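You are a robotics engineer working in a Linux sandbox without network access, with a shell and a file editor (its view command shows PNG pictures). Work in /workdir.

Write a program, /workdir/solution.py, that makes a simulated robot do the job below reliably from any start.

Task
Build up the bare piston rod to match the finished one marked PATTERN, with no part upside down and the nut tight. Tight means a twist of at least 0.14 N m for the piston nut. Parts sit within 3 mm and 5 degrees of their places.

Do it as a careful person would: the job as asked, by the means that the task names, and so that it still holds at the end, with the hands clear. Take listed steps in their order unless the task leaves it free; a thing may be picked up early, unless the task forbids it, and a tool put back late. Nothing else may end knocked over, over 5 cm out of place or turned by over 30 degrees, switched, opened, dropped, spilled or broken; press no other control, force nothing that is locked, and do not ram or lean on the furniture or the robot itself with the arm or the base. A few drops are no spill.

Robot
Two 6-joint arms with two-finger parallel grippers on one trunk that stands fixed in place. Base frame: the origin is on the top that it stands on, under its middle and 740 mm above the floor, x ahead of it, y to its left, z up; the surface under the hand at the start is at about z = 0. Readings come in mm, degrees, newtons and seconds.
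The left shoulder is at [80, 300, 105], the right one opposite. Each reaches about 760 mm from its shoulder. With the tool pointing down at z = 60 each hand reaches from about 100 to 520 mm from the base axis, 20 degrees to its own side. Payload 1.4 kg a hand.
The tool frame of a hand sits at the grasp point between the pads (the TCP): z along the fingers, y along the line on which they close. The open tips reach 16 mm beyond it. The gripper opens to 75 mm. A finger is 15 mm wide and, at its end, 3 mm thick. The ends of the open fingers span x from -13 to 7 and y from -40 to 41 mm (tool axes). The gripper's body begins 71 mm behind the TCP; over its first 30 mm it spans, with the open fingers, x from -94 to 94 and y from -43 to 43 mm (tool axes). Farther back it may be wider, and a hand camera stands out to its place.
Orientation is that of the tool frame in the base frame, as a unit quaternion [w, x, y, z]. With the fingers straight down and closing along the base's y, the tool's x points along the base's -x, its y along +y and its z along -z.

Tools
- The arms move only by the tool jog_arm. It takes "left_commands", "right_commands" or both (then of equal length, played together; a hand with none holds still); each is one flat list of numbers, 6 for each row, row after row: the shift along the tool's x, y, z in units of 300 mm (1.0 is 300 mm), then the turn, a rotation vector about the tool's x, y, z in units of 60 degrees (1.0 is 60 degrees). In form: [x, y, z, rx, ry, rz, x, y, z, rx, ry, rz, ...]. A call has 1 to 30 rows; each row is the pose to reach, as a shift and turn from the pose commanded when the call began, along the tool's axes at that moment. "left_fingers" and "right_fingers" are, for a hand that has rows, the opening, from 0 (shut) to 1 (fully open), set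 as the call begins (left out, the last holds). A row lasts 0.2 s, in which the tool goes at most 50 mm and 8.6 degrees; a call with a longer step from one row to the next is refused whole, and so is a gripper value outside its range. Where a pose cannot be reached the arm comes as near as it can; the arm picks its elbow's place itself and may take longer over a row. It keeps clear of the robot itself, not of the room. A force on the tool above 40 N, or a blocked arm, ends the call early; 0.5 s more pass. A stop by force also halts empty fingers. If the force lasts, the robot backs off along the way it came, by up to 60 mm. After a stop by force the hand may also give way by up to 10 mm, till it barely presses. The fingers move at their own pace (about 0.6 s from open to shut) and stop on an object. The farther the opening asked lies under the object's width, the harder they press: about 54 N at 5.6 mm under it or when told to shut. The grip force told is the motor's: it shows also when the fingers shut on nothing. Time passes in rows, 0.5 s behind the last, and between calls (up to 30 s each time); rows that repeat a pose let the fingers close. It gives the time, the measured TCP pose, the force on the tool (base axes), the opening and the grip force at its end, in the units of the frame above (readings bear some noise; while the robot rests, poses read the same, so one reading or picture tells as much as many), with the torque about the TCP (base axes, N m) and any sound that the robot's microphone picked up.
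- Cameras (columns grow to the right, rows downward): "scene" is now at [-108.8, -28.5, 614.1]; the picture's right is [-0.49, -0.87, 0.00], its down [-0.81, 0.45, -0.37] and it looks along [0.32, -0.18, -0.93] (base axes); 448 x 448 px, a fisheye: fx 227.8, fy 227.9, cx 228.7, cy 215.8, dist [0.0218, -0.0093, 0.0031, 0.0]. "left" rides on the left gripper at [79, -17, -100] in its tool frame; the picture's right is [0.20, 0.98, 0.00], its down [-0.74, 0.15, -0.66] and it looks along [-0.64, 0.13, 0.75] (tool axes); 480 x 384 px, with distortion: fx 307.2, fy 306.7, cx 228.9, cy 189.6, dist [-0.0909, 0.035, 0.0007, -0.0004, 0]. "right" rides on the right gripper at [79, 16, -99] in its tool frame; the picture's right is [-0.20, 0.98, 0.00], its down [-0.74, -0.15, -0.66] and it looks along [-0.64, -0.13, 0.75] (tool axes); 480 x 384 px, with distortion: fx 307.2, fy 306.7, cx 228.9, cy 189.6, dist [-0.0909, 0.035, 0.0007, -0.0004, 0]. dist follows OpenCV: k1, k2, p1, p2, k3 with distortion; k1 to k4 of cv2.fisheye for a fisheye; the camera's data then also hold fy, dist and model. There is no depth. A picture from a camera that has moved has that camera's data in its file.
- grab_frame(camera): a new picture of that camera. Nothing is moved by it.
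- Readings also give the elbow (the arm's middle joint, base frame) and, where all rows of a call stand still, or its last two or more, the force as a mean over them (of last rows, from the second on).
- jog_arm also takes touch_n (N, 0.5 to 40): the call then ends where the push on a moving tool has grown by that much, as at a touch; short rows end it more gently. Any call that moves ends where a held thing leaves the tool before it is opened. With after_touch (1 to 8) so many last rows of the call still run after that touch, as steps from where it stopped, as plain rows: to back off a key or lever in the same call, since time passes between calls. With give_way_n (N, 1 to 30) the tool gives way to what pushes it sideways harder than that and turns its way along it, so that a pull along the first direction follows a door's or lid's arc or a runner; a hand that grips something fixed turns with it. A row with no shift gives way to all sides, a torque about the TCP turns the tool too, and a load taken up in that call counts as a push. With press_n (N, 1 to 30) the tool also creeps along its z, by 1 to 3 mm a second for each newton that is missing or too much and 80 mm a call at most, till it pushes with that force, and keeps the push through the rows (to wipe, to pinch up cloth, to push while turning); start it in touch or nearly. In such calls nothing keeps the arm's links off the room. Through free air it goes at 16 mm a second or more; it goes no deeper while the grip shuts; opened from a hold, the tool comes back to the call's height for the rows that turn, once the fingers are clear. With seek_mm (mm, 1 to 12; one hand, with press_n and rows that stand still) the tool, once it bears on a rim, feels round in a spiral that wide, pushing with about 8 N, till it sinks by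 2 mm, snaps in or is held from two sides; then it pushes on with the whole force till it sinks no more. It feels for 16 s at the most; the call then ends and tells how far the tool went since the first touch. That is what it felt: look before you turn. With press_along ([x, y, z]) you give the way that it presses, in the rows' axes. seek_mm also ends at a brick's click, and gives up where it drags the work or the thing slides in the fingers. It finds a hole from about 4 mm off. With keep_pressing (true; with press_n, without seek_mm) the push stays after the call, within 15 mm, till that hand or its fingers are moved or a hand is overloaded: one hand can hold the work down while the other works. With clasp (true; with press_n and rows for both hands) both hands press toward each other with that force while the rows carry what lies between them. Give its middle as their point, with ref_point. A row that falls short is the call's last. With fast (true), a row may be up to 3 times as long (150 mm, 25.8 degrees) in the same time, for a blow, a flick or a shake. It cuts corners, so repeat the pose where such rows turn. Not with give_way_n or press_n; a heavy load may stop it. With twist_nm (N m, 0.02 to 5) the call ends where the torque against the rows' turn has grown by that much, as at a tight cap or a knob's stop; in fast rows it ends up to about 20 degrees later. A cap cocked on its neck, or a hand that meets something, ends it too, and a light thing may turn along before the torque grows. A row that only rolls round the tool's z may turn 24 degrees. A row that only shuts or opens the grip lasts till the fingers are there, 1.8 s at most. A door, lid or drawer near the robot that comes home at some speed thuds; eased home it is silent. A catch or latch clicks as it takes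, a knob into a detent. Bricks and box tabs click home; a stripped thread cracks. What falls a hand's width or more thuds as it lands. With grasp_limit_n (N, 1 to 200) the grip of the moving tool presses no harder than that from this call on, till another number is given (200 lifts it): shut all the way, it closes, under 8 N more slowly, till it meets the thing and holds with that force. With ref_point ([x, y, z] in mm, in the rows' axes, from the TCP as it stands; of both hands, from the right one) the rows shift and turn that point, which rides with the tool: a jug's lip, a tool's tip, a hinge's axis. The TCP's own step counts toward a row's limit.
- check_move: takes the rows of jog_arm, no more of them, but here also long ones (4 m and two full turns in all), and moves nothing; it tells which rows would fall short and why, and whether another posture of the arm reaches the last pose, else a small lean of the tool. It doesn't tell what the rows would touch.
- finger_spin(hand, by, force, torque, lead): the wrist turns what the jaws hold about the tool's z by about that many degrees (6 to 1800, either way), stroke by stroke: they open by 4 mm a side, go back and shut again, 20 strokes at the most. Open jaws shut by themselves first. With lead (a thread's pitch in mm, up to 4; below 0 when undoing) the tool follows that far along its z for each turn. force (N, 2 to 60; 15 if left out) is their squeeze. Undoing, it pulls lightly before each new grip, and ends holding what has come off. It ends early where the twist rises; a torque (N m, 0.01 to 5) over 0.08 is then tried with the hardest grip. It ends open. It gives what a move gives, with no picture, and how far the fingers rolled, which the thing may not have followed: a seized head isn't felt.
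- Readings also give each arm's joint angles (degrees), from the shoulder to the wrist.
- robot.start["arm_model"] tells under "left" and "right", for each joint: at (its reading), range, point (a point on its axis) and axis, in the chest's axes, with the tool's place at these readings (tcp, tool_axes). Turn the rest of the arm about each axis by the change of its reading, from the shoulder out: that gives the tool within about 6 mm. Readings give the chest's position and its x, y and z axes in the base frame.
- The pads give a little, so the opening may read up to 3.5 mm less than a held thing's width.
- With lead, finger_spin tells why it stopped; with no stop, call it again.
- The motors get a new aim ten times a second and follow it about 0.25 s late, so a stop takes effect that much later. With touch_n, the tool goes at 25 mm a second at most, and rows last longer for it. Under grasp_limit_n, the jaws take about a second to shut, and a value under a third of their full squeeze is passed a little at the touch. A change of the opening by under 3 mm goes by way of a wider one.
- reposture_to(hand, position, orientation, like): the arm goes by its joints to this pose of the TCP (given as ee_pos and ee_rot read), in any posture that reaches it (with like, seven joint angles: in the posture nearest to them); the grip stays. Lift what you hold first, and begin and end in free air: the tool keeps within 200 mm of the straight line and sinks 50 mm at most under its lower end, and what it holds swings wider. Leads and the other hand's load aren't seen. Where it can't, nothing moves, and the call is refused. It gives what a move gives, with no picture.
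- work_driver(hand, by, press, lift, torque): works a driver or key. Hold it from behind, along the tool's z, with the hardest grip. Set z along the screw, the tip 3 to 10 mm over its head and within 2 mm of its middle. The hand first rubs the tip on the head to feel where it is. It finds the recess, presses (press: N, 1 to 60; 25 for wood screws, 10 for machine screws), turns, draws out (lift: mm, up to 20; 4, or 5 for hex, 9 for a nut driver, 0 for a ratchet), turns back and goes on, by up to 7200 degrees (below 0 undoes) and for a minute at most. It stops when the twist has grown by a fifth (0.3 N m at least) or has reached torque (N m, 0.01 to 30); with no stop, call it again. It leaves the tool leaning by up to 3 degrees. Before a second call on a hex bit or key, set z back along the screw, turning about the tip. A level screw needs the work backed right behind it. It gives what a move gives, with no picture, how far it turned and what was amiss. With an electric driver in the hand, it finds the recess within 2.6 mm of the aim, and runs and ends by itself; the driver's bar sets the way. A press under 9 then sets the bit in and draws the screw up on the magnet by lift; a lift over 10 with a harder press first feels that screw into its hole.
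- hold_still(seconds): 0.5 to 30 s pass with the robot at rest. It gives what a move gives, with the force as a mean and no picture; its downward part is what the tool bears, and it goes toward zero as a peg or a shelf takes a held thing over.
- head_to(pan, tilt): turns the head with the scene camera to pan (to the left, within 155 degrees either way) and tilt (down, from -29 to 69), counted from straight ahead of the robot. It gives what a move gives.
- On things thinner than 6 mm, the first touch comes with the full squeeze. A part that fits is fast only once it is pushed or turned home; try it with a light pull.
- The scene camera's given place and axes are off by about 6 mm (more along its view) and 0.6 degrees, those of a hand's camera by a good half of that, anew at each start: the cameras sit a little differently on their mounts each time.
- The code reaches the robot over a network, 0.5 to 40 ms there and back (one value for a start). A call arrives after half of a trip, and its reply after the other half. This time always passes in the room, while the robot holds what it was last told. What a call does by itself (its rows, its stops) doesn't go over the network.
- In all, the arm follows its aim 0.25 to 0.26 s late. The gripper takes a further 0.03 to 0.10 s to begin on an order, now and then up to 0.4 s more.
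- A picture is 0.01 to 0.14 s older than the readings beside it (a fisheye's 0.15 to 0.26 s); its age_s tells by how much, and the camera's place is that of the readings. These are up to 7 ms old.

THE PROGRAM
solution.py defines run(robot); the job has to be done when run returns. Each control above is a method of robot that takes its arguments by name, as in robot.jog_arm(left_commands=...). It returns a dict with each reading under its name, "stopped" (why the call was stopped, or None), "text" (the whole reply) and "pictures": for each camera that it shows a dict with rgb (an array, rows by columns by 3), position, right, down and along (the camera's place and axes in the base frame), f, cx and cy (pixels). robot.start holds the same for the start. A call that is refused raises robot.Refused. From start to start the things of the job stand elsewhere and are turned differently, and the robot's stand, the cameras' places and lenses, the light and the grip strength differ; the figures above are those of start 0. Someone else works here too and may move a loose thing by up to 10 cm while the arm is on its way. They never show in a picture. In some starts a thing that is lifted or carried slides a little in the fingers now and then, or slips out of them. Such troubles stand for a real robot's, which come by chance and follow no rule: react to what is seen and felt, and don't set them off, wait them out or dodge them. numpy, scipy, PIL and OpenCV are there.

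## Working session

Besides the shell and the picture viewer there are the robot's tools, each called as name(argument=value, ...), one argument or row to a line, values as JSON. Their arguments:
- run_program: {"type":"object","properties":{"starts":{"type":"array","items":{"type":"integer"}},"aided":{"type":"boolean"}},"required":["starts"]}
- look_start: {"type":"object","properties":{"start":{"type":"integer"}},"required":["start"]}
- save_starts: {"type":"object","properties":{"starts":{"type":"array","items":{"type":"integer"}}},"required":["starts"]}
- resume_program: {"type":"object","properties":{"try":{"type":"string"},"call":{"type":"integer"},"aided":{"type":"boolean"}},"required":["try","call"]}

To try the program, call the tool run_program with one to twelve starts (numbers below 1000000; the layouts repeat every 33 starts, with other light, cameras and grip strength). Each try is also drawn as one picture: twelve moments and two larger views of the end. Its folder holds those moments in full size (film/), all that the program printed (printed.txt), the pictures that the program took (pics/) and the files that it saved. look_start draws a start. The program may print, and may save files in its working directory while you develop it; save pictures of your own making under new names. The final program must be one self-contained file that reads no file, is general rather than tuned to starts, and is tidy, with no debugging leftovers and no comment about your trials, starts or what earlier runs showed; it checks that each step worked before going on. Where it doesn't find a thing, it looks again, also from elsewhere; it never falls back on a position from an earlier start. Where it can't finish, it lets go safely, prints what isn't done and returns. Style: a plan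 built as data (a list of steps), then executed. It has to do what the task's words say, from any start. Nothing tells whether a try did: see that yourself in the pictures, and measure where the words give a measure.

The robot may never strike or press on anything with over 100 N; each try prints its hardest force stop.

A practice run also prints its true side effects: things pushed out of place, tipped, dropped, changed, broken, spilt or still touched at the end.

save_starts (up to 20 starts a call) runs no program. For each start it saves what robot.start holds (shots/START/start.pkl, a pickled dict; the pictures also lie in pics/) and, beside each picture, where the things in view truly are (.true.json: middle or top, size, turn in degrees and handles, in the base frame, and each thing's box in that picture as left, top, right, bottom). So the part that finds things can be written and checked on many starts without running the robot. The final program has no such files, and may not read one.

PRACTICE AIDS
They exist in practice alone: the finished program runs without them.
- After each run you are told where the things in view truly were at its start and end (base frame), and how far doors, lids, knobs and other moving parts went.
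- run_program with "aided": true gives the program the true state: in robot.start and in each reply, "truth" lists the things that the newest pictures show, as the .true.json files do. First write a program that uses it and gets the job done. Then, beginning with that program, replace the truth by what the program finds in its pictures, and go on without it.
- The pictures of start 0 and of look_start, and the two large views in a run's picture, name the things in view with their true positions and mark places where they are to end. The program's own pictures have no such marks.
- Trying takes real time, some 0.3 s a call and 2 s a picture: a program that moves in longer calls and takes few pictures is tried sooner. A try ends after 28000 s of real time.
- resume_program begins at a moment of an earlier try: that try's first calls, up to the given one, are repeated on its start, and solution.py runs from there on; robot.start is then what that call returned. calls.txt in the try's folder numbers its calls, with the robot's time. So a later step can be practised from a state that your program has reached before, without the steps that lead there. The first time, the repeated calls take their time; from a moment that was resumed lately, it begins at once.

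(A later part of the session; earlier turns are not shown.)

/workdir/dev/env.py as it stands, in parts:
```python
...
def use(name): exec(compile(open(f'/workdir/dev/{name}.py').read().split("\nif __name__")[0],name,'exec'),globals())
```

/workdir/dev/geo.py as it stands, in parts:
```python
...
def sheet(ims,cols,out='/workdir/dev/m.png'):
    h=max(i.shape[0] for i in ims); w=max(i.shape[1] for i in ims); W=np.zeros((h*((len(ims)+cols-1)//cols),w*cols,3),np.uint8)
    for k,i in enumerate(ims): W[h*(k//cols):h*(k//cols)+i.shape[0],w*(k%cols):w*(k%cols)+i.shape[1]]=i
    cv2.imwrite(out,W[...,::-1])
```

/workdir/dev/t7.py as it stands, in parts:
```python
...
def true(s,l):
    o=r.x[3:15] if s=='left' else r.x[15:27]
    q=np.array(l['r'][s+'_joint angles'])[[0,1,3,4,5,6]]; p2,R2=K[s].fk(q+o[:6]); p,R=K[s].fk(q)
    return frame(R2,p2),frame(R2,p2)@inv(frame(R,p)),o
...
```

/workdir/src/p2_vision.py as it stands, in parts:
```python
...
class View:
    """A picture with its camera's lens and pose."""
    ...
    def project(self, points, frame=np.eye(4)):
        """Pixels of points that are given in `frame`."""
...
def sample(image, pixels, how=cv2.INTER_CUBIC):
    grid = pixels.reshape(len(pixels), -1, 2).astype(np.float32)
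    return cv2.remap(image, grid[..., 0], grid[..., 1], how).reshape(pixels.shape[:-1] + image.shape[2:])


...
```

```bash
cd /workdir && cat src/p2b_stand.py src/p3_arm.py src/p4_motion.py
```

```text
# ------------------------------------------------------------------ the stands

COLLAR_TOP, SHOULDER, THREAD_FOOT, ROD_TOP = 52.0, 142.0, 178.0, 194.0


def stand_shape(step, rod=True):
    shape = Shape(step).box(-40, 40, -50, 50, 0, 9.5).box(-19, -9, -20, 20, 9.5, 41.7).box(9, 19, -20, 20, 9.5, 41.7)
    for x, y in itertools.product((-31, 31), (-41, 41)):
        shape.circle(5, 9.5, x, y)
    shape.solid([(-9, -15), (9, -15), (9, 15), (-9, 15)], 11, 43).solid([(-24, -7), (24, -7), (24, 7), (-24, 7)], 19, 33)
    shape.cylinder(14.8, 43.8, 51.1)
    if rod:
        shape.cylinder(9.9, 51.1, 140).cylinder(6.5, 140, THREAD_FOOT, (False, False))
        shape.cylinder(5.5, THREAD_FOOT, ROD_TOP, (False, True))
    return shape


class TableMap:
    """A picture laid flat at some height, as colours relative to the table's wood."""

    def __init__(self, view, z, low=(-120, -660), high=(760, 600), step=2.0):
        self.low, self.step = np.array(low, float), step
        x, y = np.meshgrid(*(np.arange(a, b, step) for a, b in zip(low, high)), indexing="ij")
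        pixels = view.project(np.dstack([x, y, np.full_like(x, z)]))
        self.shown = view.shows(pixels)
        r, g, b = cv2.split(np.log(sample(view.rgb, pixels).astype(np.float32) + 8))
        layers = np.dstack([(r + g + b) / 3, r - b, g - b])
        wood = self.shown & (r - b > 0.35) & (r - g > 0.1)
        typical = np.median(layers[wood], 0) if wood.any() else np.array([4.8, 0.7, 0.4])
        self.light = layers[..., 0] - typical[0]
        self.grey = np.clip(1 - layers[..., 1] / typical[1], -1, 1) * self.shown
        self.yellow = np.clip((layers[..., 2] - typical[2] - 0.2) / 0.3, 0, 1) * self.shown

    def mean(self, layer, region, size):
        """The mean of a layer around each cell, over the offsets where region(x, y) holds."""
        offsets = np.arange(-round(size / self.step), round(size / self.step) + 1) * self.step
        kernel = region(*np.meshgrid(offsets, offsets, indexing="ij")).astype(np.float32)
        return cv2.filter2D(layer.astype(np.float32), -1, kernel / kernel.sum())

    def peak(self, score):
        cell = np.unravel_index(score.argmax(), score.shape)
        return float(score[cell]), self.low + self.step * np.array(cell)


def patch(yaw, x0, x1, half_width):
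    c, s = np.cos(np.radians(yaw)), np.sin(np.radians(yaw))
    return lambda x, y: (c * x + s * y >= x0) & (c * x + s * y <= x1) & (np.abs(c * y - s * x) <= half_width)


def find_stands(view):
    """Rough poses of the bare stand and of the one with the yellow PATTERN sign."""
    floor, raised = TableMap(view, 10, step=3.0), TableMap(view, 26, step=3.0)
    grey = np.clip(floor.grey, 0, 0.7) / 0.7
    bare, marked = [], []
    for yaw in range(-84, 90, 6):
        plate, core, rim = patch(yaw, -37, 37, 47), patch(yaw, -26, 40, 26), patch(yaw, -54, 54, 64)
        margin = patch(yaw, -43, 43, 53)
        inside = floor.mean(grey * (floor.light < 0.1), lambda x, y: plate(x, y) & ~core(x, y), 70)
        outside = floor.mean(grey, lambda x, y: rim(x, y) & ~margin(x, y), 90)
        clevis = raised.mean(raised.yellow, patch(yaw, -22, 22, 20), 35)
        sign = raised.mean(raised.yellow, patch(yaw, -58, -36, 46), 80)
        bare.append((*floor.peak((inside - outside) * np.minimum(clevis / 0.15, 1) - sign), yaw))
        marked.append((*floor.peak(sign * np.minimum(inside / 0.2, 1) + 0.3 * (inside - outside)), yaw))
    found = [max(candidates, key=lambda c: c[0]) for candidates in (bare, marked)]
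    if min(score for score, _, _ in found) < 0.45:
        raise Trouble("the two stands are not both in view")
    return [shift(*place) @ turn("z", yaw) for _, place, yaw in found]


# ---------------------------------------------------------------- kinematics

UPPER_ARM, FOREARM, WRIST, ELBOW_BEND = 264.0, 252.2, 74.0, 13.77
WRIST_TO_TCP = (44.0, 0.0, 166.4)
FINGER_TIP = 16.0
FULL_OPENING = 75.0


def link_frames(sign, q):
    """Upper arm, forearm, wrist and tool for joint angles (..., 6); sign is 1 on the left."""
    q = np.moveaxis(np.asarray(q, float), -1, 0)
    upper = shift(60, 300 * sign, 105) @ turn("z", -sign * q[0]) @ shift(x=20) @ turn("y", q[1])
    fore = upper @ shift(z=UPPER_ARM) @ turn("y", q[2] - ELBOW_BEND)
    wrist = fore @ shift(z=FOREARM) @ turn("y", q[3] + ELBOW_BEND) @ shift(z=WRIST)
    tool = wrist @ turn("x", -sign * (q[4] - 90)) @ turn("z", -sign * q[5]) @ shift(*WRIST_TO_TCP)
    return upper, fore, wrist, tool


def joint_angles(sign, T):
    """The inverse of link_frames' tool pose; NaN where it is too far."""
    w = T[..., :3, 3] - T[..., :3, :3] @ WRIST_TO_TCP - [60, 300 * sign, 105]
    base = np.arctan2(w[..., 1], w[..., 0])
    R = turn("z", -np.degrees(base)) @ T
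    lean = (np.arctan2(R[..., 0, 2], R[..., 2, 2]) + 0.8) % (2 * np.pi) - 0.8
    out = np.hypot(w[..., 0], w[..., 1]) - 20 - WRIST * np.sin(lean)
    high = w[..., 2] - WRIST * np.cos(lean)
    cos = (out ** 2 + high ** 2 - UPPER_ARM ** 2 - FOREARM ** 2) / (2 * UPPER_ARM * FOREARM)
    bend = np.arccos(np.where(np.abs(cos) < 0.96, cos, np.nan))
    shoulder = np.arctan2(out, high) - np.arctan2(FOREARM * np.sin(bend), UPPER_ARM + FOREARM * np.cos(bend))
    q = np.stack([-sign * base, shoulder, bend, lean - shoulder - bend,
                  sign * np.arcsin(np.clip(R[..., 1, 2], -1, 1)), -sign * np.arctan2(R[..., 1, 0], R[..., 1, 1])], -1)
    return np.degrees(q) + [0, 0, ELBOW_BEND, -ELBOW_BEND, 90, 0]


def hand_balls(sign, gap):
    """Balls (x, y, z, radius) that cover a hand, in its tool frame."""
    finger = [(0, 1, 12, 4), (-2, 2, 4, 6), (-6, 3, -6, 9), (-5, 5, -22, 11), (-22, 4, -20, 10), (-6, 9, -42, 13),
              (-26, 8, -40, 12), (-44, 7, -40, 11), (-64, 8, -52, 11)]
    balls = [(x, s * (gap / 2 + y), z, r) for x, y, z, r in finger for s in (-1, 1)]
    balls += [(x, y, -71, 15) for x in (-7, -27, -47, -67, -87) for y in (-44, -22, 0, 22, 44)]
    balls += [(-44, 0, z, 32) for z in (-105, -140, -175)] + [(-90, 0, -97, 16)]
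    balls += [(x, -sign * x / 5, -124 + x / 10, 9) for x in (0, 20, 40, 60)] + [(83, -17 * sign, -111, 21)]
    return np.array(balls, float)


def arm_balls(sign, q, gap, load=()):
    """Centres (..., n, 3) and radii of the balls on an arm; the upper arm's come first."""
    upper = [(0, 0, z, 40) for z in (50, 100, 150, 200)] + [(0, 0, UPPER_ARM, 58)]
    fore = [(-55, 0, z, 36) for z in (60, 110, 160)] + [(-35, 0, 210, 36), (0, 0, FOREARM, 42)]
    wrist = [(-72, 0, 5, 42), (-30, 0, -35, 36)]
    hand = np.vstack([hand_balls(sign, gap), np.reshape(load, (-1, 4))])
    groups = [np.array(g, float) for g in (upper, fore, wrist, hand)]
    centres = [g[:, :3] @ np.swapaxes(T[..., :3, :3], -1, -2) + T[..., None, :3, 3]
               for g, T in zip(groups, link_frames(sign, q))]
    return np.concatenate(centres, -2), np.concatenate([g[:, 3] for g in groups])


# ------------------------------------------------------------ room and motion

MM_PER_DEGREE = np.array([6.5, 6.5, 5.0, 4.0, 3.0, 2.0])
TRANSIT_MARGIN = 28.0


def block(pose, x=0.0, half=(0, 0), radius=0.0, z=(0, 0)):
    """An upright obstacle: a rectangle, `x` ahead of `pose`, widened by `radius`."""
    return [*apply(pose, [x, 0, 0])[:2], np.radians(heading(pose)), *half, radius, *z]


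def distances(blocks, centres, radii):
    """From each ball (..., n) to each block (last axis)."""
    x, y, yaw, hx, hy, radius, z0, z1 = np.transpose(blocks)
    dx, dy, z = centres[..., :1] - x, centres[..., 1:2] - y, centres[..., 2:]
    u, v = np.abs(dx * np.cos(yaw) + dy * np.sin(yaw)) - hx, np.abs(dy * np.cos(yaw) - dx * np.sin(yaw)) - hy
    flat = np.hypot(u.clip(0), v.clip(0)) + np.maximum(u, v).clip(None, 0) - radius
    high = np.maximum(z0 - z, z - z1)
    return np.hypot(flat.clip(0), high.clip(0)) + np.maximum(flat, high).clip(None, 0) - radii[:, None]


def ball_gap(centres, radii, others, other_radii):
    apart = np.sqrt(np.maximum((centres ** 2).sum(-1)[..., None] + (others ** 2).sum(-1)[..., None, :]
                               - 2 * centres @ np.swapaxes(others, -1, -2), 0))
    return (apart - radii[:, None] - other_radii).min((-1, -2))


class Room:
    """What is known of the table: the two stands, the loose parts and those on the rod."""

    def __init__(self, stand, pattern):
        self.stand, self.pattern = stand, pattern
        self.loose = {}
        self.seated = []

    def blocks(self, without=()):
        stand, pattern, post = self.stand, self.pattern, np.eye(4)
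        found = [block(stand, half=(40, 50), z=(0, 10)), block(stand, half=(24, 20), z=(0, 44)),
                 block(pattern, -6, (46, 52), z=(0, 36)), block(pattern, radius=27, z=(0, 90)),
                 block(pattern, radius=23, z=(0, 169)), block(pattern, radius=13, z=(0, 197)),
                 block(pattern, 455, (300, 900), z=(0, 80)), block(pattern, 540, (300, 900), z=(0, 260)),
                 block(post, radius=26, z=(0, 720)), block(post, half=(30, 30), z=(0, 45)), block(post, radius=50, z=(0, 14))]
        for y in (300, -300):
            found += [block(shift(60, y), half=(36, 100), z=(0, 20)), block(shift(60, y), radius=46, z=(0, 135))]
        if "table" not in without:
            found.append(block(post, half=(2000, 2000), z=(-500, 0)))
        if "rod" not in without:
            found += [block(stand, radius=10, z=(0, SHOULDER)), block(stand, radius=7, z=(0, ROD_TOP))]
            found += [block(stand, radius=p.radius, z=(p.seat, p.seat + p.height)) for p in self.seated]
        return np.array(found + [p.block(pose) for p, pose in self.loose.items() if p not in without])


class Arm:
    """One arm: what its readings truly mean, where it can go, and how it gets there."""

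    def __init__(self, rig, side):
        self.rig, self.side = rig, side
        self.sign = 1 if side == "left" else -1
        self.limits = np.delete(rig.robot.start["arm_model"][side]["range"], 2, 0).T
        self.mount = inv(self.read_pose) @ View(rig.robot.start["pictures"][side]).given_pose
        self.errors = np.zeros(6)
        self.load = np.zeros((0, 4))

    def reading(self, name):
        return self.rig.state[f"{self.side}_{name}"]

    @property
    def other(self):
        return self.rig.arms[SIDES[1 - SIDES.index(self.side)]]

    @property
    def gap(self):
        return self.reading("finger_gap")

    @property
    def read_pose(self):
        T = shift(*self.reading("ee_pos"))
        T[:3, :3] = Rotation.from_quat(np.roll(self.reading("ee_rot"), -1)).as_matrix()
        return T

    @property
    def read_joints(self):
        return np.delete(self.reading("joint angles"), 2)

    def joint_errors(self, q):
        return self.errors + 0 * q

    @property
    def joints(self):
        return self.read_joints + self.joint_errors(self.read_joints)

    @property
    def pose(self):
        return self.tool_at(self.joints) @ inv(self.tool_at(self.read_joints)) @ self.read_pose

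    def tool_at(self, q):
        return link_frames(self.sign, q)[3]

    def as_read(self, q):
        return q - self.joint_errors(q - self.joint_errors(q))

    def joints_for(self, poses):
        return joint_angles(self.sign, poses)

    def slack(self, q):
        """Degrees left before the nearest joint stop; negative where the pose is out of reach."""
        q = self.as_read(q)
        return np.nan_to_num(np.minimum(q - self.limits[0], self.limits[1] - q), nan=-90).min(-1)

    def clearance(self, q, gap=None, without=(), load=None):
        """The least distance between this arm, at joint angles (n, 6), and anything else."""
        centres, radii = arm_balls(self.sign, np.nan_to_num(q), self.gap if gap is None else gap,
                                   self.load if load is None else load)
        least = distances(self.rig.room.blocks(without), centres[:, 5:], radii[5:]).min((1, 2))
        least = np.minimum(least, ball_gap(centres[:, 12:], radii[12:], centres[:, :4], radii[:4]) + 5)
        if "other arm" not in without:
            other = self.other
            least = np.minimum(least, ball_gap(centres, radii, *arm_balls(other.sign, other.joints, other.gap, other.load)))
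        return least

    def route(self, goal):
        """Joint angles to pass on the way to `goal`: the shortest way that keeps well clear."""
        start, rng = self.joints, np.random.default_rng(0)
        along = np.r_[np.zeros(120), np.ones(120), rng.random(260)][:, None]
        nodes = start + along * (goal - start) + rng.normal(size=(500, 6)) * rng.uniform(15, 170, (500, 1)) / MM_PER_DEGREE
        nodes = nodes[self.slack(nodes) > 3]
        floor = min(*self.clearance(np.array([start, goal])), 12.0) - 2
        room = self.clearance(nodes)
        nodes = nodes[room > floor + 6][np.argsort(-np.minimum(room[room > floor + 6], TRANSIT_MARGIN), kind="stable")]
        nodes = np.vstack([start, goal, rng.permutation(nodes[:220])[:130]])
        lengths = np.linalg.norm((nodes[:, None] - nodes) * MM_PER_DEGREE, axis=2)
        costs, tested = lengths + 40, set()
        for _ in range(400):
            total, before = dijkstra(costs, indices=0, return_predecessors=True)
            if total[1] > 1e6:
                break
            way = [1]
            while way[0] != 0:
                way.insert(0, before[way[0]])
            untested = [leg for leg in zip(way, way[1:]) if leg not in tested]
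            if not untested:
                return nodes[way[1:]]
            for i, j in untested:
                room = self.clearance(np.linspace(nodes[i], nodes[j], 3 + int(lengths[i, j] / 14)))
                pinch = np.mean((1 - room / TRANSIT_MARGIN).clip(0) ** 2)
                costs[i, j] = costs[j, i] = costs[i, j] + 12 * pinch * lengths[i, j] + 1e7 * (room.min() < floor)
                tested |= {(i, j), (j, i)}
        raise Trouble(f"the {self.side} arm finds no clear way")

    def jog(self, poses, fingers=None, **options):
        """Run through true poses, one for each row; gives the reason if the robot stopped early."""
        read = self.tool_at(self.as_read(self.joints_for(np.asarray(poses))))
        if np.isnan(read).any():
            raise Trouble(f"the {self.side} hand cannot reach that far")
        for first in range(0, len(read), 30):
            rows = to_vector(inv(self.read_pose) @ read[first:first + 30]) / [300, 300, 300, 60, 60, 60]
            if self.send(rows, fingers, **options):
                break
        return self.rig.state["stopped"]

    def send(self, rows, fingers=None, **options):
        options[f"{self.side}_commands"] = np.ravel(rows).tolist()
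        if fingers is not None:
            options[f"{self.side}_fingers"] = float(np.clip(fingers / FULL_OPENING, 0, 1))
        return self.rig.call("jog_arm", **options)["stopped"]

    def travel(self, pose, fingers=None):
        """Go to a pose by a clear way."""
        goal = self.joints_for(pose)
        if self.slack(goal) < 0:
            raise Trouble(f"the {self.side} hand cannot reach that pose")
        if fingers is not None and abs(fingers - self.gap) > 3:
            self.set_fingers(fingers)
        pace = 30.0 if len(self.load) else 42.0
        way, here = [], self.joints
        for there in self.route(goal):
            fine = self.tool_at(np.linspace(here, there, 21))
            steps = to_vector(inv(fine[:-1]) @ fine[1:])
            size = 20 * max(np.linalg.norm(steps[:, :3], axis=1).max() / pace, np.linalg.norm(steps[:, 3:], axis=1).max() / 7)
            speeds = np.ones(int(size) + 2)
            speeds[[0, -1]] = 0.5
            way += [here + (there - here) * share for share in np.cumsum(speeds) / speeds.sum()]
            here = there
        stopped = self.jog(self.tool_at(np.array(way)))
        if stopped:
            raise Trouble(f"the {self.side} arm was stopped on its way: {stopped}")

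    def set_fingers(self, opening, **options):
        self.send(np.zeros((1, 6)), opening, **options)

    def look(self):
        view = View(self.rig.picture(self.side), self.pose @ self.mount)
        return view


class Rig:
    """The robot with its latest readings."""

    def __init__(self, robot):
        self.robot, self.state = robot, robot.start
        self.arms = {side: Arm(self, side) for side in SIDES}
        self.room = None

    def call(self, control, **arguments):
        try:
            self.state = getattr(self.robot, control)(**arguments)
        except self.robot.Refused as refusal:
            raise Trouble(f"the robot refused a move: {refusal}") from refusal
        return self.state

    def picture(self, camera):
        return self.robot.grab_frame(camera=camera)["pictures"][camera]
```

```bash
cd /workdir && cat dev/env.py dev/cal0.py dev/cal1.py dev/t20.py dev/t22.py; echo ------; cat dev/collect1.py
```

```text
import pickle,glob,sys,json,time,os
sys.path.insert(0,'/workdir/dev')
for f in sorted(glob.glob('/workdir/src/p*.py')): exec(compile(open(f).read(),f,'exec'))
from geo import draw,sheet
np.set_printoptions(precision=2,suppress=True,linewidth=200)
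def use(name): exec(compile(open(f'/workdir/dev/{name}.py').read().split("\nif __name__")[0],name,'exec'),globals())
exec(open('/workdir/dev/env.py').read())
def rp(r,s):
    T=shift(*r[s+'_ee_pos']); T[:3,:3]=Rotation.from_quat(np.roll(r[s+'_ee_rot'],-1)).as_matrix(); return T
def rq(r,s): return np.delete(r[s+'_joint angles'],2)
FINGER=np.array([(1,0,18),(-6,0,18),(1,3,18),(-6,3,18),(5,25,-52),(7,25,-64),(7,0,-60),(-95,0,-70),(-95,15,-70)],float)
RACK=np.array([(x,y,z) for x in(-100,9) for y in(-65,65) for z in(-70,-85)],float)
def mask(v,tool,gap,grow=7):
    m=np.zeros(v.rgb.shape[:2],np.uint8)
    for P in [FINGER*[1,s,1]+[0,s*gap/2,0] for s in(-1,1)]+[RACK]:
        h=cv2.convexHull(np.round(v.project(P,tool)).astype(np.int32)); cv2.fillConvexPoly(m,h,1); cv2.polylines(m,[h],True,1,2*grow+1)
    return m
if __name__=='__main__':
  ims=[]
  for f in sorted(glob.glob('runs/008_*/log.pkl'))[:4]:
    L=pickle.load(open(f,'rb')); st=L['start']
    for i in(3,8,-3,-6):
        l=L['log'][i]; c=l['cam']; M=inv(rp(st,c))@View(st['pictures'][c]).given_pose; T=rp(l['r'],c); v=View(l['pic'],T@M)
        m=mask(v,T,75); im=v.rgb.copy(); im[cv2.morphologyEx(m,cv2.MORPH_GRADIENT,np.ones((2,2)))>0]=(255,0,0); ims.append(im)
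  sheet(ims,4)
exec(open('/workdir/dev/env.py').read()); use('cal0')
def search(v,shape,pose,reach,rolls=(-6,-3,0,3,6),depths=(-15,0,15)):
    best=None; C=v.pose
    for roll in rolls:
        for d in depths:
            T=C@shift(z=d)@turn('z',roll)@inv(C)@pose
            P,px,n=outline_in(v,shape,T); dd,s=best_shift(v,px,n,reach)
            if best is None or s>best[0]:
                a,b=v.rays(np.array([px.mean(0),px.mean(0)+dd])); best=(s,about(C[:3,3],swing(a,b))@T)
    return best
S=stand_shape(3); out={}
for f in sorted(glob.glob('runs/00[78]_*/log.pkl')):
    L=pickle.load(open(f,'rb')); st=L['start']; v=View(L['log'][0]['pic']); a,b=find_stands(v); a=fit_edges([v],stand_shape(4),a,(10,10,.1,.1,.1,6),(2,1.5,1.5)).pose
    obs=[]; t=time.time()
    for i,l in enumerate(L['log']):
        if l['tag']!='stand': continue
        c=l['cam']; M=inv(rp(st,c))@View(st['pictures'][c]).given_pose; T=rp(l['r'],c); v=View(l['pic'],T@M); v.blocked=mask(v,T,75,14)
        s,P=search(v,S,a,55); F=fit_edges([v],S,P,(30,30,30,8,8,8),(5,4,3,2,1.5,1.5))
        obs.append(dict(i=i,side=c,q=rq(l['r'],c),read=T,M=M,seen=inv(v.pose)@F.pose,cov=F.covariance,quality=F.quality,share=F.seen,score=s))
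    print(f,round(time.time()-t,1),np.array([o['quality'] for o in obs]),flush=True)
    out[f]=dict(stand=a,obs=obs)
pickle.dump(out,open('dev/cal1.pkl','wb'))
exec(open('/workdir/dev/env.py').read()); use('cal2')
cal=pickle.load(open('dev/cal.pkl','rb'))
names='px py pz pz0 c1 c2 cy cz bx by br bz kr k0 k1 r1 sh r2 tf r3 top'.split()
def mk(d,step=3):
    px,py,pz,pz0,c1,c2,cy,cz,bx,by,br,bz,kr,k0,k1,r1,sh,r2,tf,r3,top=d
    s=Shape(step).box(-px,px,-py,py,pz0,pz).box(-c2,-c1,-cy,cy,pz,cz).box(c1,c2,-cy,cy,pz,cz)
    for x,y in itertools.product((-bx,bx),(-by,by)): s.circle(br,bz,x,y)
    s.solid([(-9,-15),(9,-15),(9,15),(-9,15)],11,43).solid([(-24,-7),(24,-7),(24,7),(-24,7)],19,33)
    return s.cylinder(kr,k0,k1).cylinder(r1,k1,sh).cylinder(r2,sh,tf,(0,1)).cylinder(r3,tf,top,(0,1))
d=np.array([40,50,9.6,0,9,19,20,41.7,31,41,5,9.8,14.8,43.8,51.1,9.9,140,6.5,178,5.5,194.])
VS=[o for o in pickle.load(open('dev/views.pkl','rb')) if o['tag']=='stand']
Ls={f:pickle.load(open(f,'rb')) for f in D}
for o in VS:
    r=Ls[o['f']]['log'][o['i']]['r']; o['q']=rq(r,o['side']); o['read']=rp(r,o['side']); o['sign']=1 if o['side']=='left' else -1; o['tau']=torques(o['sign'],o['q']); o['M0']=[x for x in D[o['f']]['obs'] if x['side']==o['side']][0]['M']
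del Ls
SAG=np.array([0,.03,.03,.35,.8,2.3]); X={f:np.r_[cal[f]['x'][:3],cal[f]['x'][4:]] for f in D}
def predicted(o,x,sag=SAG):
    p=x[3:15] if o['sign']>0 else x[15:]; cam=link_frames(o['sign'],o['q']+p[:6]+sag*o['tau'])[3]@inv(link_frames(o['sign'],o['q'])[3])@o['read']@o['M0']@to_pose(p[6:])
    return inv(cam)@D[o['f']]['stand']@shift(x[0],x[1])@turn('z',x[2])
FLOOR=np.diag(np.array([.5,.5,.5,.1,.1,.1])**2)
def solve(obs,x0,sag=SAG):
    fun=lambda x:np.concatenate([o['Wt']@to_vector(inv(o['seen'])@predicted(o,x,sag)) for o in obs]+[x/np.r_[20,20,3,np.tile([1.5,.7,.7,2,2,3,3,3,3,.4,.4,.4],2)]])
    r=least_squares(fun,x0); return r.x,2*r.cost
if __name__=='__main__':
  for o in VS:
    e=[x for x in D[o['f']]['obs'] if x['i']==o['i']][0]; o['seen']=e['seen']; o['Wt']=np.linalg.cholesky(inv(e['cov']+FLOOR)).T
  print(sum(solve([o for o in VS if o['f']==f],X[f],0*SAG)[1] for f in D))
  for f in D: X[f],c=solve([o for o in VS if o['f']==f],X[f]); print(round(c),end=' ')
  for it in range(3):
    S=mk(d); Sd=[mk(d+1e-3*e) for e in np.eye(len(d))]; H=np.eye(len(d))*1.; g=np.zeros(len(d))
    for o in VS:
        v=View(o['pic'],np.eye(4)); v.blocked=mask(v,inv(o['M']),75,7); P=predicted(o,X[o['f']]); F=fit_edges([v],S,P,(30,30,30,8,8,8),(4,3,2,1.5,1.5)); o['seen']=F.pose; o['cov']=F.covariance; o['Wt']=np.linalg.cholesky(inv(F.covariance*1.0+FLOOR)).T
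        pts,px,n=outline_in(v,S,F.pose); off,w=nearest_edges(v,px,n,1.5); w=w/(1+(off/.5)**2)**2*v.shows(px); J=np.zeros((len(px),len(d)+6)); eye=apply(inv(F.pose),[0,0,0])
        for j,s in enumerate(Sd):
            p2=s.edges(eye)[0]
            if len(p2)==len(px): J[:,j]=np.clip(((v.project(p2,F.pose)-px)*n).sum(1)/1e-3,-5,5)
        for j,e in enumerate(np.eye(6)): J[:,len(d)+j]=((v.project(pts,F.pose@to_pose(.01*e))-px)*n).sum(1)/.01
        A=J.T@(J*w[:,None]); b=J.T@(w*off); k=len(d); Pi=inv(FLOOR); A[k:,k:]+=Pi; b[k:]+=Pi@to_vector(inv(F.pose)@P); K=A[:k,k:]@inv(A[k:,k:]); H+=A[:k,:k]-K@A[k:,:k]; g+=b[:k]-K@b[k:]
    cost=0
    for f in D: X[f],c=solve([o for o in VS if o['f']==f],X[f]); cost+=c
    R=np.array([to_vector(inv(o['seen']@C)@predicted(o,X[o['f']])@C) for o in VS]); print(it,round(cost),R.std(0),R.mean(0),np.sqrt(np.diag(np.mean([o['cov'] for o in VS],0))))
    print('  mean',np.mean([X[f][3:15] for f in D],0),np.mean([X[f][15:] for f in D],0))
    H[3,3]+=1e5; d=d+np.linalg.solve(H,g); print('  ',dict(zip(names,d.round(2).tolist())),flush=True)
  print('std',np.std([X[f][3:] for f in D],0))
  pickle.dump((X,[{k:v for k,v in o.items() if k!='pic'} for o in VS]),open('dev/t20.pkl','wb'))
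exec(open('/workdir/dev/env.py').read()); use('cal0')
PARTS={'cylinder gland':(27,36,12.5,1),'stop tube':(17,30,10.6,1),'banded piston':(23,26,7,1),'cushion ring':(13,12,6.9,-1),'piston nut':(10.2,18,5.9,1)}
def votes(m,layer,radius,soft):
    gx,gy=np.gradient(cv2.GaussianBlur(layer.astype(np.float32),(0,0),0.7),m.step); size=np.hypot(gx,gy)+soft
    o=np.arange(-round((radius+4)/m.step),round((radius+4)/m.step)+1)*m.step; x,y=np.meshgrid(o,o,indexing='ij'); r=np.hypot(x,y)+1e-6
    k=np.exp(-((r-radius)/1.5)**2); k=k/k.sum()/r
    return cv2.filter2D(gx/size*m.shown,-1,(k*x).astype(np.float32))+cv2.filter2D(gy/size*m.shown,-1,(k*y).astype(np.float32))
def scores(v,n):
    R,h,b,sg=PARTS[n]; m=TableMap(v,h,(-120,-700),(640,520))
    return m,np.sqrt(np.clip(-sg*votes(m,m.grey,R,.02),0,1)*np.clip(votes(m,m.light,b,.02),0,1))
def test(items):
    res={n:[] for n in PARTS}
    for name,v,truth in items:
        for n in PARTS:
            m,s=scores(v,n); t=[t for t in truth if t['name']==n]
            if not t: continue
            c=np.array(t[0]['centre'][:2]); 
            if not v.shows(v.project(np.r_[c,PARTS[n][1]]+np.c_[polygon(PARTS[n][0]+12,8),np.zeros(8)])).all() or np.linalg.norm(v.pose[:3,3]-t[0]['centre'])>(900 if v.fisheye else 420): continue
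            x,y=np.meshgrid(*(m.low[i]+m.step*np.arange(s.shape[i]) for i in(0,1)),indexing='ij'); near=np.hypot(x-c[0],y-c[1])<35
            res[n].append((s[near].max(),s[~near].max(),name,m.peak(s*~near)[1]))
    for n,r in res.items():
        a=np.array([x[:2] for x in r]); print(n,len(r),'true',np.percentile(a[:,0],[0,10,50]),'false',np.percentile(a[:,1],[50,90,100]),[(x[2],round(float(x[0]),2),round(float(x[1]),2)) for x in r if x[0]<x[1]+.03][:8])
items=[]
for k in range(33):
    st=pickle.load(open(f'shots/{k}/start.pkl','rb')); tf=glob.glob(f'shots/{k}/pics/*scene.true.json')
    tr=json.load(open(tf[0])) if tf else []
    if isinstance(tr,dict): tr=tr.get('things',tr.get('truth',[]))
    items.append((k,View(st['pictures']['scene']),tr))
for f in sorted(glob.glob('runs/008*/log.pkl')):
    l=pickle.load(open(f,'rb'))['log'][1]; items.append((f[14:-8]+'p',View(l['pic']),l['truth']))
t=time.time(); test(items); print(time.time()-t)
def hand():
    for o in pickle.load(open('dev/views.pkl','rb'))[::2]:
        if o['truth']:
            v=View(o['pic'],o['tool']@o['M']); v.blocked=mask(v,o['tool'],75,7); yield (o['f'][14:-8]+':'+str(o['i']),v,o['truth'])
test(hand())
------
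import pickle,time
class P0:
    def __init__(s,t): s.t=t
    def block(s,pose): return block(pose,radius=s.t['size'][0]/2,z=(0,s.t['size'][2]))
def viewpoints(arm,target,rng,n,dist=(200,330),elev=(20,80)):
    az=rng.uniform(-180,180,n); pitch=rng.uniform(-15,60,n); roll=rng.uniform(-25,25,n); d=rng.uniform(*dist,n)
    R=aim(az,pitch)@turn('z',roll); C=R@arm.mount
    look=unit(C[:,:3,2]-0.2*C[:,:3,1])
    T=R.copy(); T[:,:3,3]=target-look*d[:,None]-C[:,:3,3]
    q=arm.joints_for(T); ok=(arm.slack(q)>4)&(look[:,2]<-np.sin(np.radians(elev[0])))
    T,q=T[ok],q[ok]; ok=arm.clearance(q)>40
    return T[ok],q[ok]
def park(arm): return shift(230,arm.sign*420,250)@aim(arm.sign*35,35)
def run(robot):
    rig=Rig(robot); log=[]; rng=np.random.default_rng(int(abs(robot.start['left_ee_pos'][0]*10+robot.start['head pan, tilt'][0]*100)))
    def snap(cam,tag):
        g=robot.grab_frame(camera=cam); log.append(dict(tag=tag,cam=cam,pic=g['pictures'][cam],truth=g.get('truth'),r={k:v for k,v in rig.state.items() if k not in('pictures','text','truth','arm_model')})); return g
    try:
        rig.call('head_to',pan=0,tilt=62); g=snap('scene','first'); v=View(g['pictures']['scene'])
        a,b=find_stands(v); a=fit_edges([v],stand_shape(4),a,(10,10,.1,.1,.1,6),(2,1.5,1.5)).pose
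        rig.room=Room(a,b); print(to_vector(a),to_vector(b))
        for arm in rig.arms.values():
            print('clear',arm.clearance(arm.joints[None])); t=time.time(); arm.travel(park(arm)); print(time.time()-t,arm.reading('force'))
        g=snap('scene','parked')
        things={t['name']:t for t in robot.start['truth']+g['truth']}
        for t in things.values(): rig.room.loose[P0(t)]=shift(*t['centre'][:2])
        for arm in rig.arms.values():
            T,q=viewpoints(arm,a[:3,3]+[0,0,50],rng,4000); pick=[0]
            for _ in range(11): pick.append(int(np.min([np.linalg.norm((q-q[i])*[1,1,1,1,1,.5],axis=1) for i in pick],0).argmax()))
            jobs=[(T[i],q[i],'stand') for i in pick]
            for n,t in list(things.items())+[('pattern',dict(centre=b[:3,3]+[0,0,90]))]:
                if (t['centre'][1]>0)==(arm.sign>0) or (n=='pattern' and arm.sign>0):
                    T,q=viewpoints(arm,np.array(t['centre']),rng,1500,(260,300) if n=='pattern' else (190,240),(15 if n=='pattern' else 45,80))
                    jobs+=[(T[i],q[i],n) for i in range(min(len(T),1 if n=='pattern' else 2))]
            while jobs:
                T,q,tag=jobs.pop(int(np.argmin([np.linalg.norm((j[1]-arm.joints)*MM_PER_DEGREE) for j in jobs])))
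                try: arm.travel(T)
                except Trouble as e: print(e)
                e=to_vector(inv(T)@arm.pose)
                if np.abs(e).max()>4: print(tag,q.round(),e.round(1),arm.reading('force'))
                snap(arm.side,tag)
            arm.travel(park(arm))
    finally:
        pickle.dump(dict(start=robot.start,log=log),open('log.pkl','wb'))
```

```bash
cd /workdir && cat dev/t17.py dev/cal2.py; cat dev/mont.py; cat shots/1/*scene*.true.json 2>/dev/null | head -60; ls shots/1 shots/1/pics
```

```text
exec(open('/workdir/dev/env.py').read()); use('cal2')
O=pickle.load(open('dev/views.pkl','rb'))
def ring(R,h,b,extra=()):
    s=Shape(2).cylinder(R,0,h).circle(b,h)
    for r,z in extra: s.circle(r,z)
    return s
hexa=lambda R: polygon(R,6)@turn('z',30)[:2,:2].T
SH={'cylinder gland':Shape(2).cylinder(27,22,36).cylinder(23,0,22,(1,0)).circle(10.2,36).circle(14,36),'banded piston':ring(23,26,6.9,[(23,9),(23,17)]),'stop tube':ring(17,30,10.6),'cushion ring':ring(12.8,12,6.85),'piston nut':Shape(1.5).prism(hexa(10.9),0,18).circle(5.9,18)}
obs={}
for o in O:
    L=None
    for t in o['truth'] or []:
        S=SH[t['name']]; v=View(o['pic'],o['tool']@o['M']); v.blocked=mask(v,o['tool'],75,8); P=shift(*t['centre'][:2])@turn('z',t['yaw'])
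        if np.linalg.norm(v.pose[:3,3]-t['centre'])>300 or not v.shows(outline_in(v,S,P)[1]).all(): continue
        _,px,n=outline_in(v,S,P); dd,s=best_shift(v,px,n,20); c=v.at_height(px.mean(0)+[[0,0],dd],20); P1=shift(*(c[1]-c[0]))@P
        F=fit_edges([v],S,P1,(5,5,.1,.3,.3,5),(3,2,1.5,1.5)); F2=fit_edges([v],S,F.pose,(5,5,8,.3,.3,5),(1.5,1.5,1.5))
        if F.quality>.55: obs.setdefault(o['f'],[]).append(dict(side=o['side'],i=o['i'],true=P[:3,3],est=F.pose[:3,3],z=F2.pose[2,3],name=t['name'],h=t['size'][2],ray=inv(v.pose)[:3]@F.pose@[0,0,t['size'][2],1]))
pickle.dump(obs,open('dev/partobs.pkl','wb'))
for f,ob in obs.items():
    A=np.array([o['true'] for o in ob]); B=np.array([o['est'] for o in ob])
    r=least_squares(lambda x:(apply(shift(x[0],x[1])@about([330,0,0],turn('z',x[2])),A)-B)[:,:2].ravel(),np.zeros(3)); e=r.fun.reshape(-1,2)
    print(f[9:-8].ljust(8),r.x,'rms',np.sqrt((e**2).mean()).round(1),'max',np.abs(e).max().round(1),[e[[o['side']==s for o in ob]].mean(0) for s in SIDES],'z',np.median([o['z'] for o in ob]).round(1),np.std([o['z'] for o in ob]).round(1))
exec(open('/workdir/dev/env.py').read()); use('cal0')
D=pickle.load(open('dev/cal1.pkl','rb'))
def torques(sign,q):
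    up,fo,wr,to=link_frames(sign,q)
    pt=lambda T,p:(T@np.r_[p,1.])[...,:3]
    masses=[(1.2,pt(up,[0,0,130]),1),(0.9,pt(fo,[-45,0,125]),2),(0.45,pt(wr,[-40,0,-10]),3),(0.4,pt(to,[-44,0,-170]),4),(0.7,pt(to,[-44,0,-90]),5),(0.13,pt(to,[70,-15*sign,-113]),5)]
    axes={1:(up[...,:3,1],up[...,:3,3]),2:(fo[...,:3,1],fo[...,:3,3]),3:(up[...,:3,1],pt(fo,[0,0,FOREARM])),4:(-sign*wr[...,:3,0],wr[...,:3,3]),5:(-sign*to[...,:3,2],wr[...,:3,3])}
    tau=np.zeros(q.shape)
    for j,(ax,o) in axes.items():
        for m,p,k in masses:
            if k>=j: tau[...,j]+=(np.cross(p-o,[0,0,-9.81*m/1000])*ax).sum(-1)
    return tau
def prep(f):
    out={}
    for s in SIDES:
        o=[x for x in D[f]['obs'] if x['side']==s]; sign=1 if s=='left' else -1
        q=np.array([x['q'] for x in o]); read=np.array([x['read'] for x in o])
        out[s]=dict(sign=sign,q=q,fix=inv(link_frames(sign,q)[3])@read,M=o[0]['M'],seen=np.array([x['seen'] for x in o]),tau=torques(sign,q),cov=np.array([x['cov'] for x in o]))
    return out
C=shift(z=80)
def resid(a,stand,err,mount):
    T=link_frames(a['sign'],a['q']+err)[3]@a['fix']@a['M']@to_pose(mount)@a['seen']
    return to_vector(inv(stand@C)@T@C)
W=np.array([.5,.5,.5,.25,.25,.25])
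def fit(f,mode,show=False):
    A=prep(f); s0=D[f]['stand']; n={'off':12,'sag':18,'gain':18,'both':24,'back':24}[mode]
    def fun(x,raw=False):
        st=s0@shift(x[0],x[1],x[3])@turn('z',x[2]); r=[]; R=[]
        for k,s in enumerate(SIDES):
            p=x[4+k*n:4+(k+1)*n]; a=A[s]; err=p[:6]+0*a['q']; pr=list(p[:12]/np.r_[[3]*6,[3]*3,[.4]*3])
            if mode in('sag','both','back'): err=err+p[12:18]*a['tau']; pr+=list(p[12:18]/[1,1,1,2,2,2])
            if mode in('gain','both'): err=err+p[-6:]*(a['q']-a['q'].mean(0))/100; pr+=list(p[-6:]/2)
            if mode=='back': err=err+p[-6:]*np.tanh(a['tau']/.05); pr+=list(p[-6:]/1)
            e=resid(a,st,err,p[6:12]); R.append(e); r+=list((e/W).ravel())+pr
        return np.vstack(R) if raw else np.r_[r,x[:4]/[6,6,2,.01]]
    r=least_squares(fun,np.zeros(4+2*n),loss='soft_l1',f_scale=2); return r.x,fun(r.x,True),A
if __name__=='__main__':
  for mode in('off','sag','gain','back'):
    print(mode); allr=[]
    for f in D:
        x,R,A=fit(f,mode); n=(len(x)-4)//2; allr.append(R.reshape(-1,6))
        if mode!='gain': print(f[9:-8].ljust(8),x[:3],x[4:4+n][(0 if mode=='off' else 12):],x[4+n:][(0 if mode=='off' else 12):])
    print('rms',np.sqrt((np.vstack(allr)**2).mean(0)))
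import sys,glob,os
from PIL import Image, ImageDraw
def mont(files,out,cols=3,scale=1.0,crop=None):
    ims=[Image.open(f).convert('RGB') for f in files]
    if crop: ims=[i.crop(crop) for i in ims]
    w=int(max(i.width for i in ims)*scale); h=int(max(i.height for i in ims)*scale)
    W=Image.new('RGB',(w*cols,h*((len(ims)+cols-1)//cols)))
    for k,(f,i) in enumerate(zip(files,ims)):
        i=i.resize((int(i.width*scale),int(i.height*scale)),Image.LANCZOS)
        ImageDraw.Draw(i).text((3,3),'/'.join(f.split('/')[-3::2]),fill=(255,255,0))
        W.paste(i,(w*(k%cols),h*(k//cols)))
    W.save(out)
if __name__=='__main__':
    mont(sys.argv[3:],'dev/m.png',int(sys.argv[1]),float(sys.argv[2]))
shots/1:
pics
start.pkl

shots/1/pics:
000_left.json
000_left.png
000_left.true.json
000_right.json
000_right.png
000_right.true.json
000_scene.json
000_scene.png
000_scene.true.json
```

```bash
cd /workdir && python -c "
import json;print(json.dumps(json.load(open('shots/1/pics/000_scene.true.json')))[:1500])"; python dev/mont.py 2 1.5 shots/1/pics/000_scene.png shots/3/pics/000_scene.png shots/9/pics/000_right.png shots/9/pics/000_scene.png; cat dev/geo.py | grep -n "def draw" -A22
```

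```text
{"time_s": 0.0, "things": [{"name": "cylinder gland", "centre": [379.0, 230.0, 18.0], "size": [54.0, 54.0, 36.0], "yaw": -77.0, "tilt": 180, "foot_top_z": [0.0, 36.0], "box": [153, 204, 168, 222]}, {"name": "stop tube", "centre": [380.0, -68.0, 15.0], "size": [34.0, 34.0, 30.0], "yaw": 16.0, "tilt": 0, "foot_top_z": [0.0, 30.0], "box": [243, 207, 253, 220]}, {"name": "banded piston", "centre": [155.0, -223.0, 13.0], "size": [46.0, 46.0, 26.0], "yaw": -26.0, "tilt": 0, "foot_top_z": [0.0, 26.0], "box": [294, 265, 312, 283]}, {"name": "cushion ring", "centre": [300.0, 234.0, 6.0], "size": [26.0, 26.0, 12.0], "yaw": -172.0, "tilt": 0, "foot_top_z": [0.0, 12.0], "box": [153, 231, 161, 239]}, {"name": "piston nut", "centre": [390.0, -137.0, 9.0], "size": [19.0, 22.0, 18.0], "yaw": -91.0, "tilt": 0, "foot_top_z": [0.0, 18.0]}]}
133:def draw(view,items,scale=3,box=None):
134-    im=cv2.resize(view.rgb,None,fx=scale,fy=scale,interpolation=cv2.INTER_CUBIC)
135-    for uv,col in items:
136-        for u,v in uv:
137-            if abs(u)<2000 and abs(v)<2000: cv2.circle(im,(int(round(((u+.5)*scale-.5)*16)),int(round(((v+.5)*scale-.5)*16))),16,col,-1,cv2.LINE_AA,4)
138-    if box is not None: im=im[box[1]*scale:box[3]*scale,box[0]*scale:box[2]*scale]
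139-    return im
140-def sheet(ims,cols,out='/workdir/dev/m.png'):
141-    h=max(i.shape[0] for i in ims); w=max(i.shape[1] for i in ims); W=np.zeros((h*((len(ims)+cols-1)//cols),w*cols,3),np.uint8)
142-    for k,i in enumerate(ims): W[h*(k//cols):h*(k//cols)+i.shape[0],w*(k%cols):w*(k%cols)+i.shape[1]]=i
143-    cv2.imwrite(out,W[...,::-1])
```

View /workdir/dev/m.png

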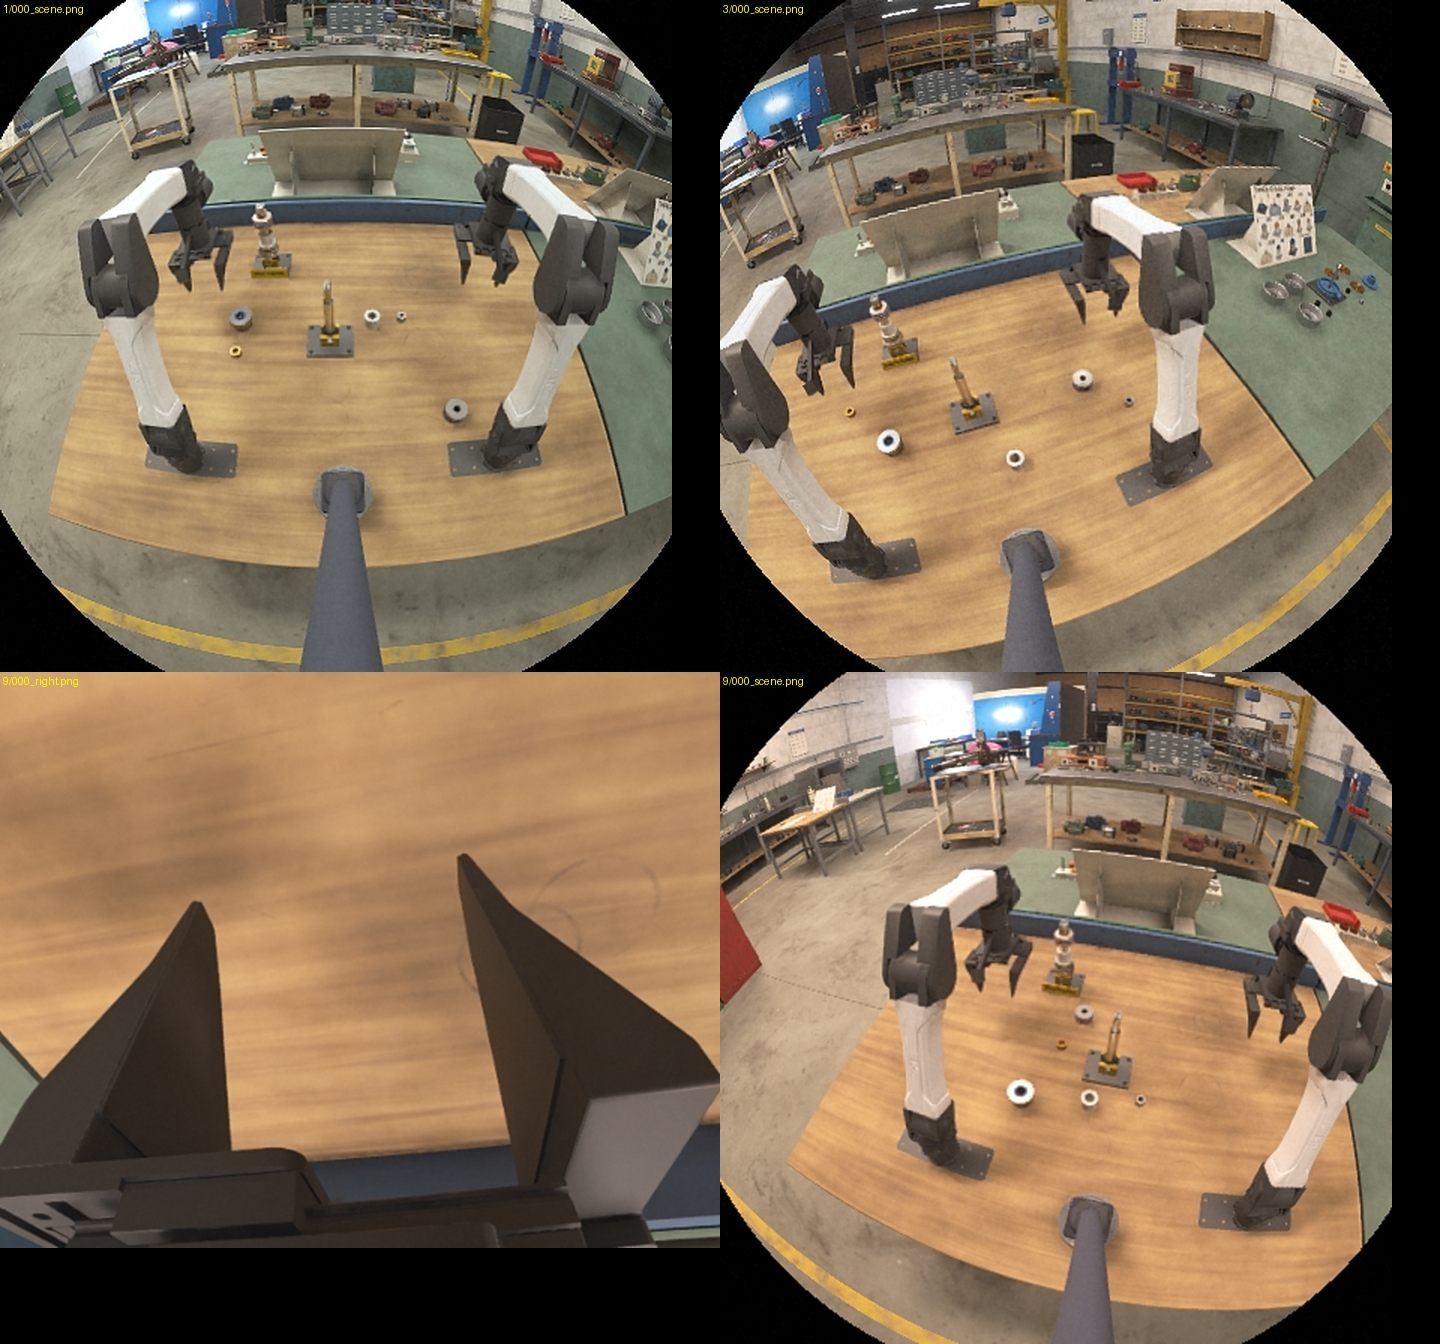

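```bash
cd /workdir && cat > dev/t23.py <<'EOF'
exec(open('/workdir/dev/env.py').read()); use('cal0')
items=[]
for k in range(33):
    st=pickle.load(open(f'shots/{k}/start.pkl','rb')); tf=glob.glob(f'shots/{k}/pics/*scene.true.json')
    tr=json.load(open(tf[0])) if tf else []
    if isinstance(tr,dict): tr=tr.get('things',[])
    items.append((k,View(st['pictures']['scene']),tr))
for o in pickle.load(open('dev/views.pkl','rb')):
    if o['truth'] and o['tag']=='cushion ring':
        v=View(o['pic'],o['tool']@o['M']); items.append((0,v,o['truth']))
ims=[]
for k,v,tr in items:
    t=[t for t in tr if t['name']=='cushion ring']
    if not t: continue
    c=t[0]['centre']; x,y=np.meshgrid(np.arange(-40,40,.5),np.arange(-40,40,.5),indexing='ij')
    ims.append(sample(v.rgb,v.project(np.dstack([c[0]-x,c[1]-y,12+0*x]))))
print(len(ims)); sheet(ims[:45],9)
EOF
python dev/t23.py
```

```text
46
```

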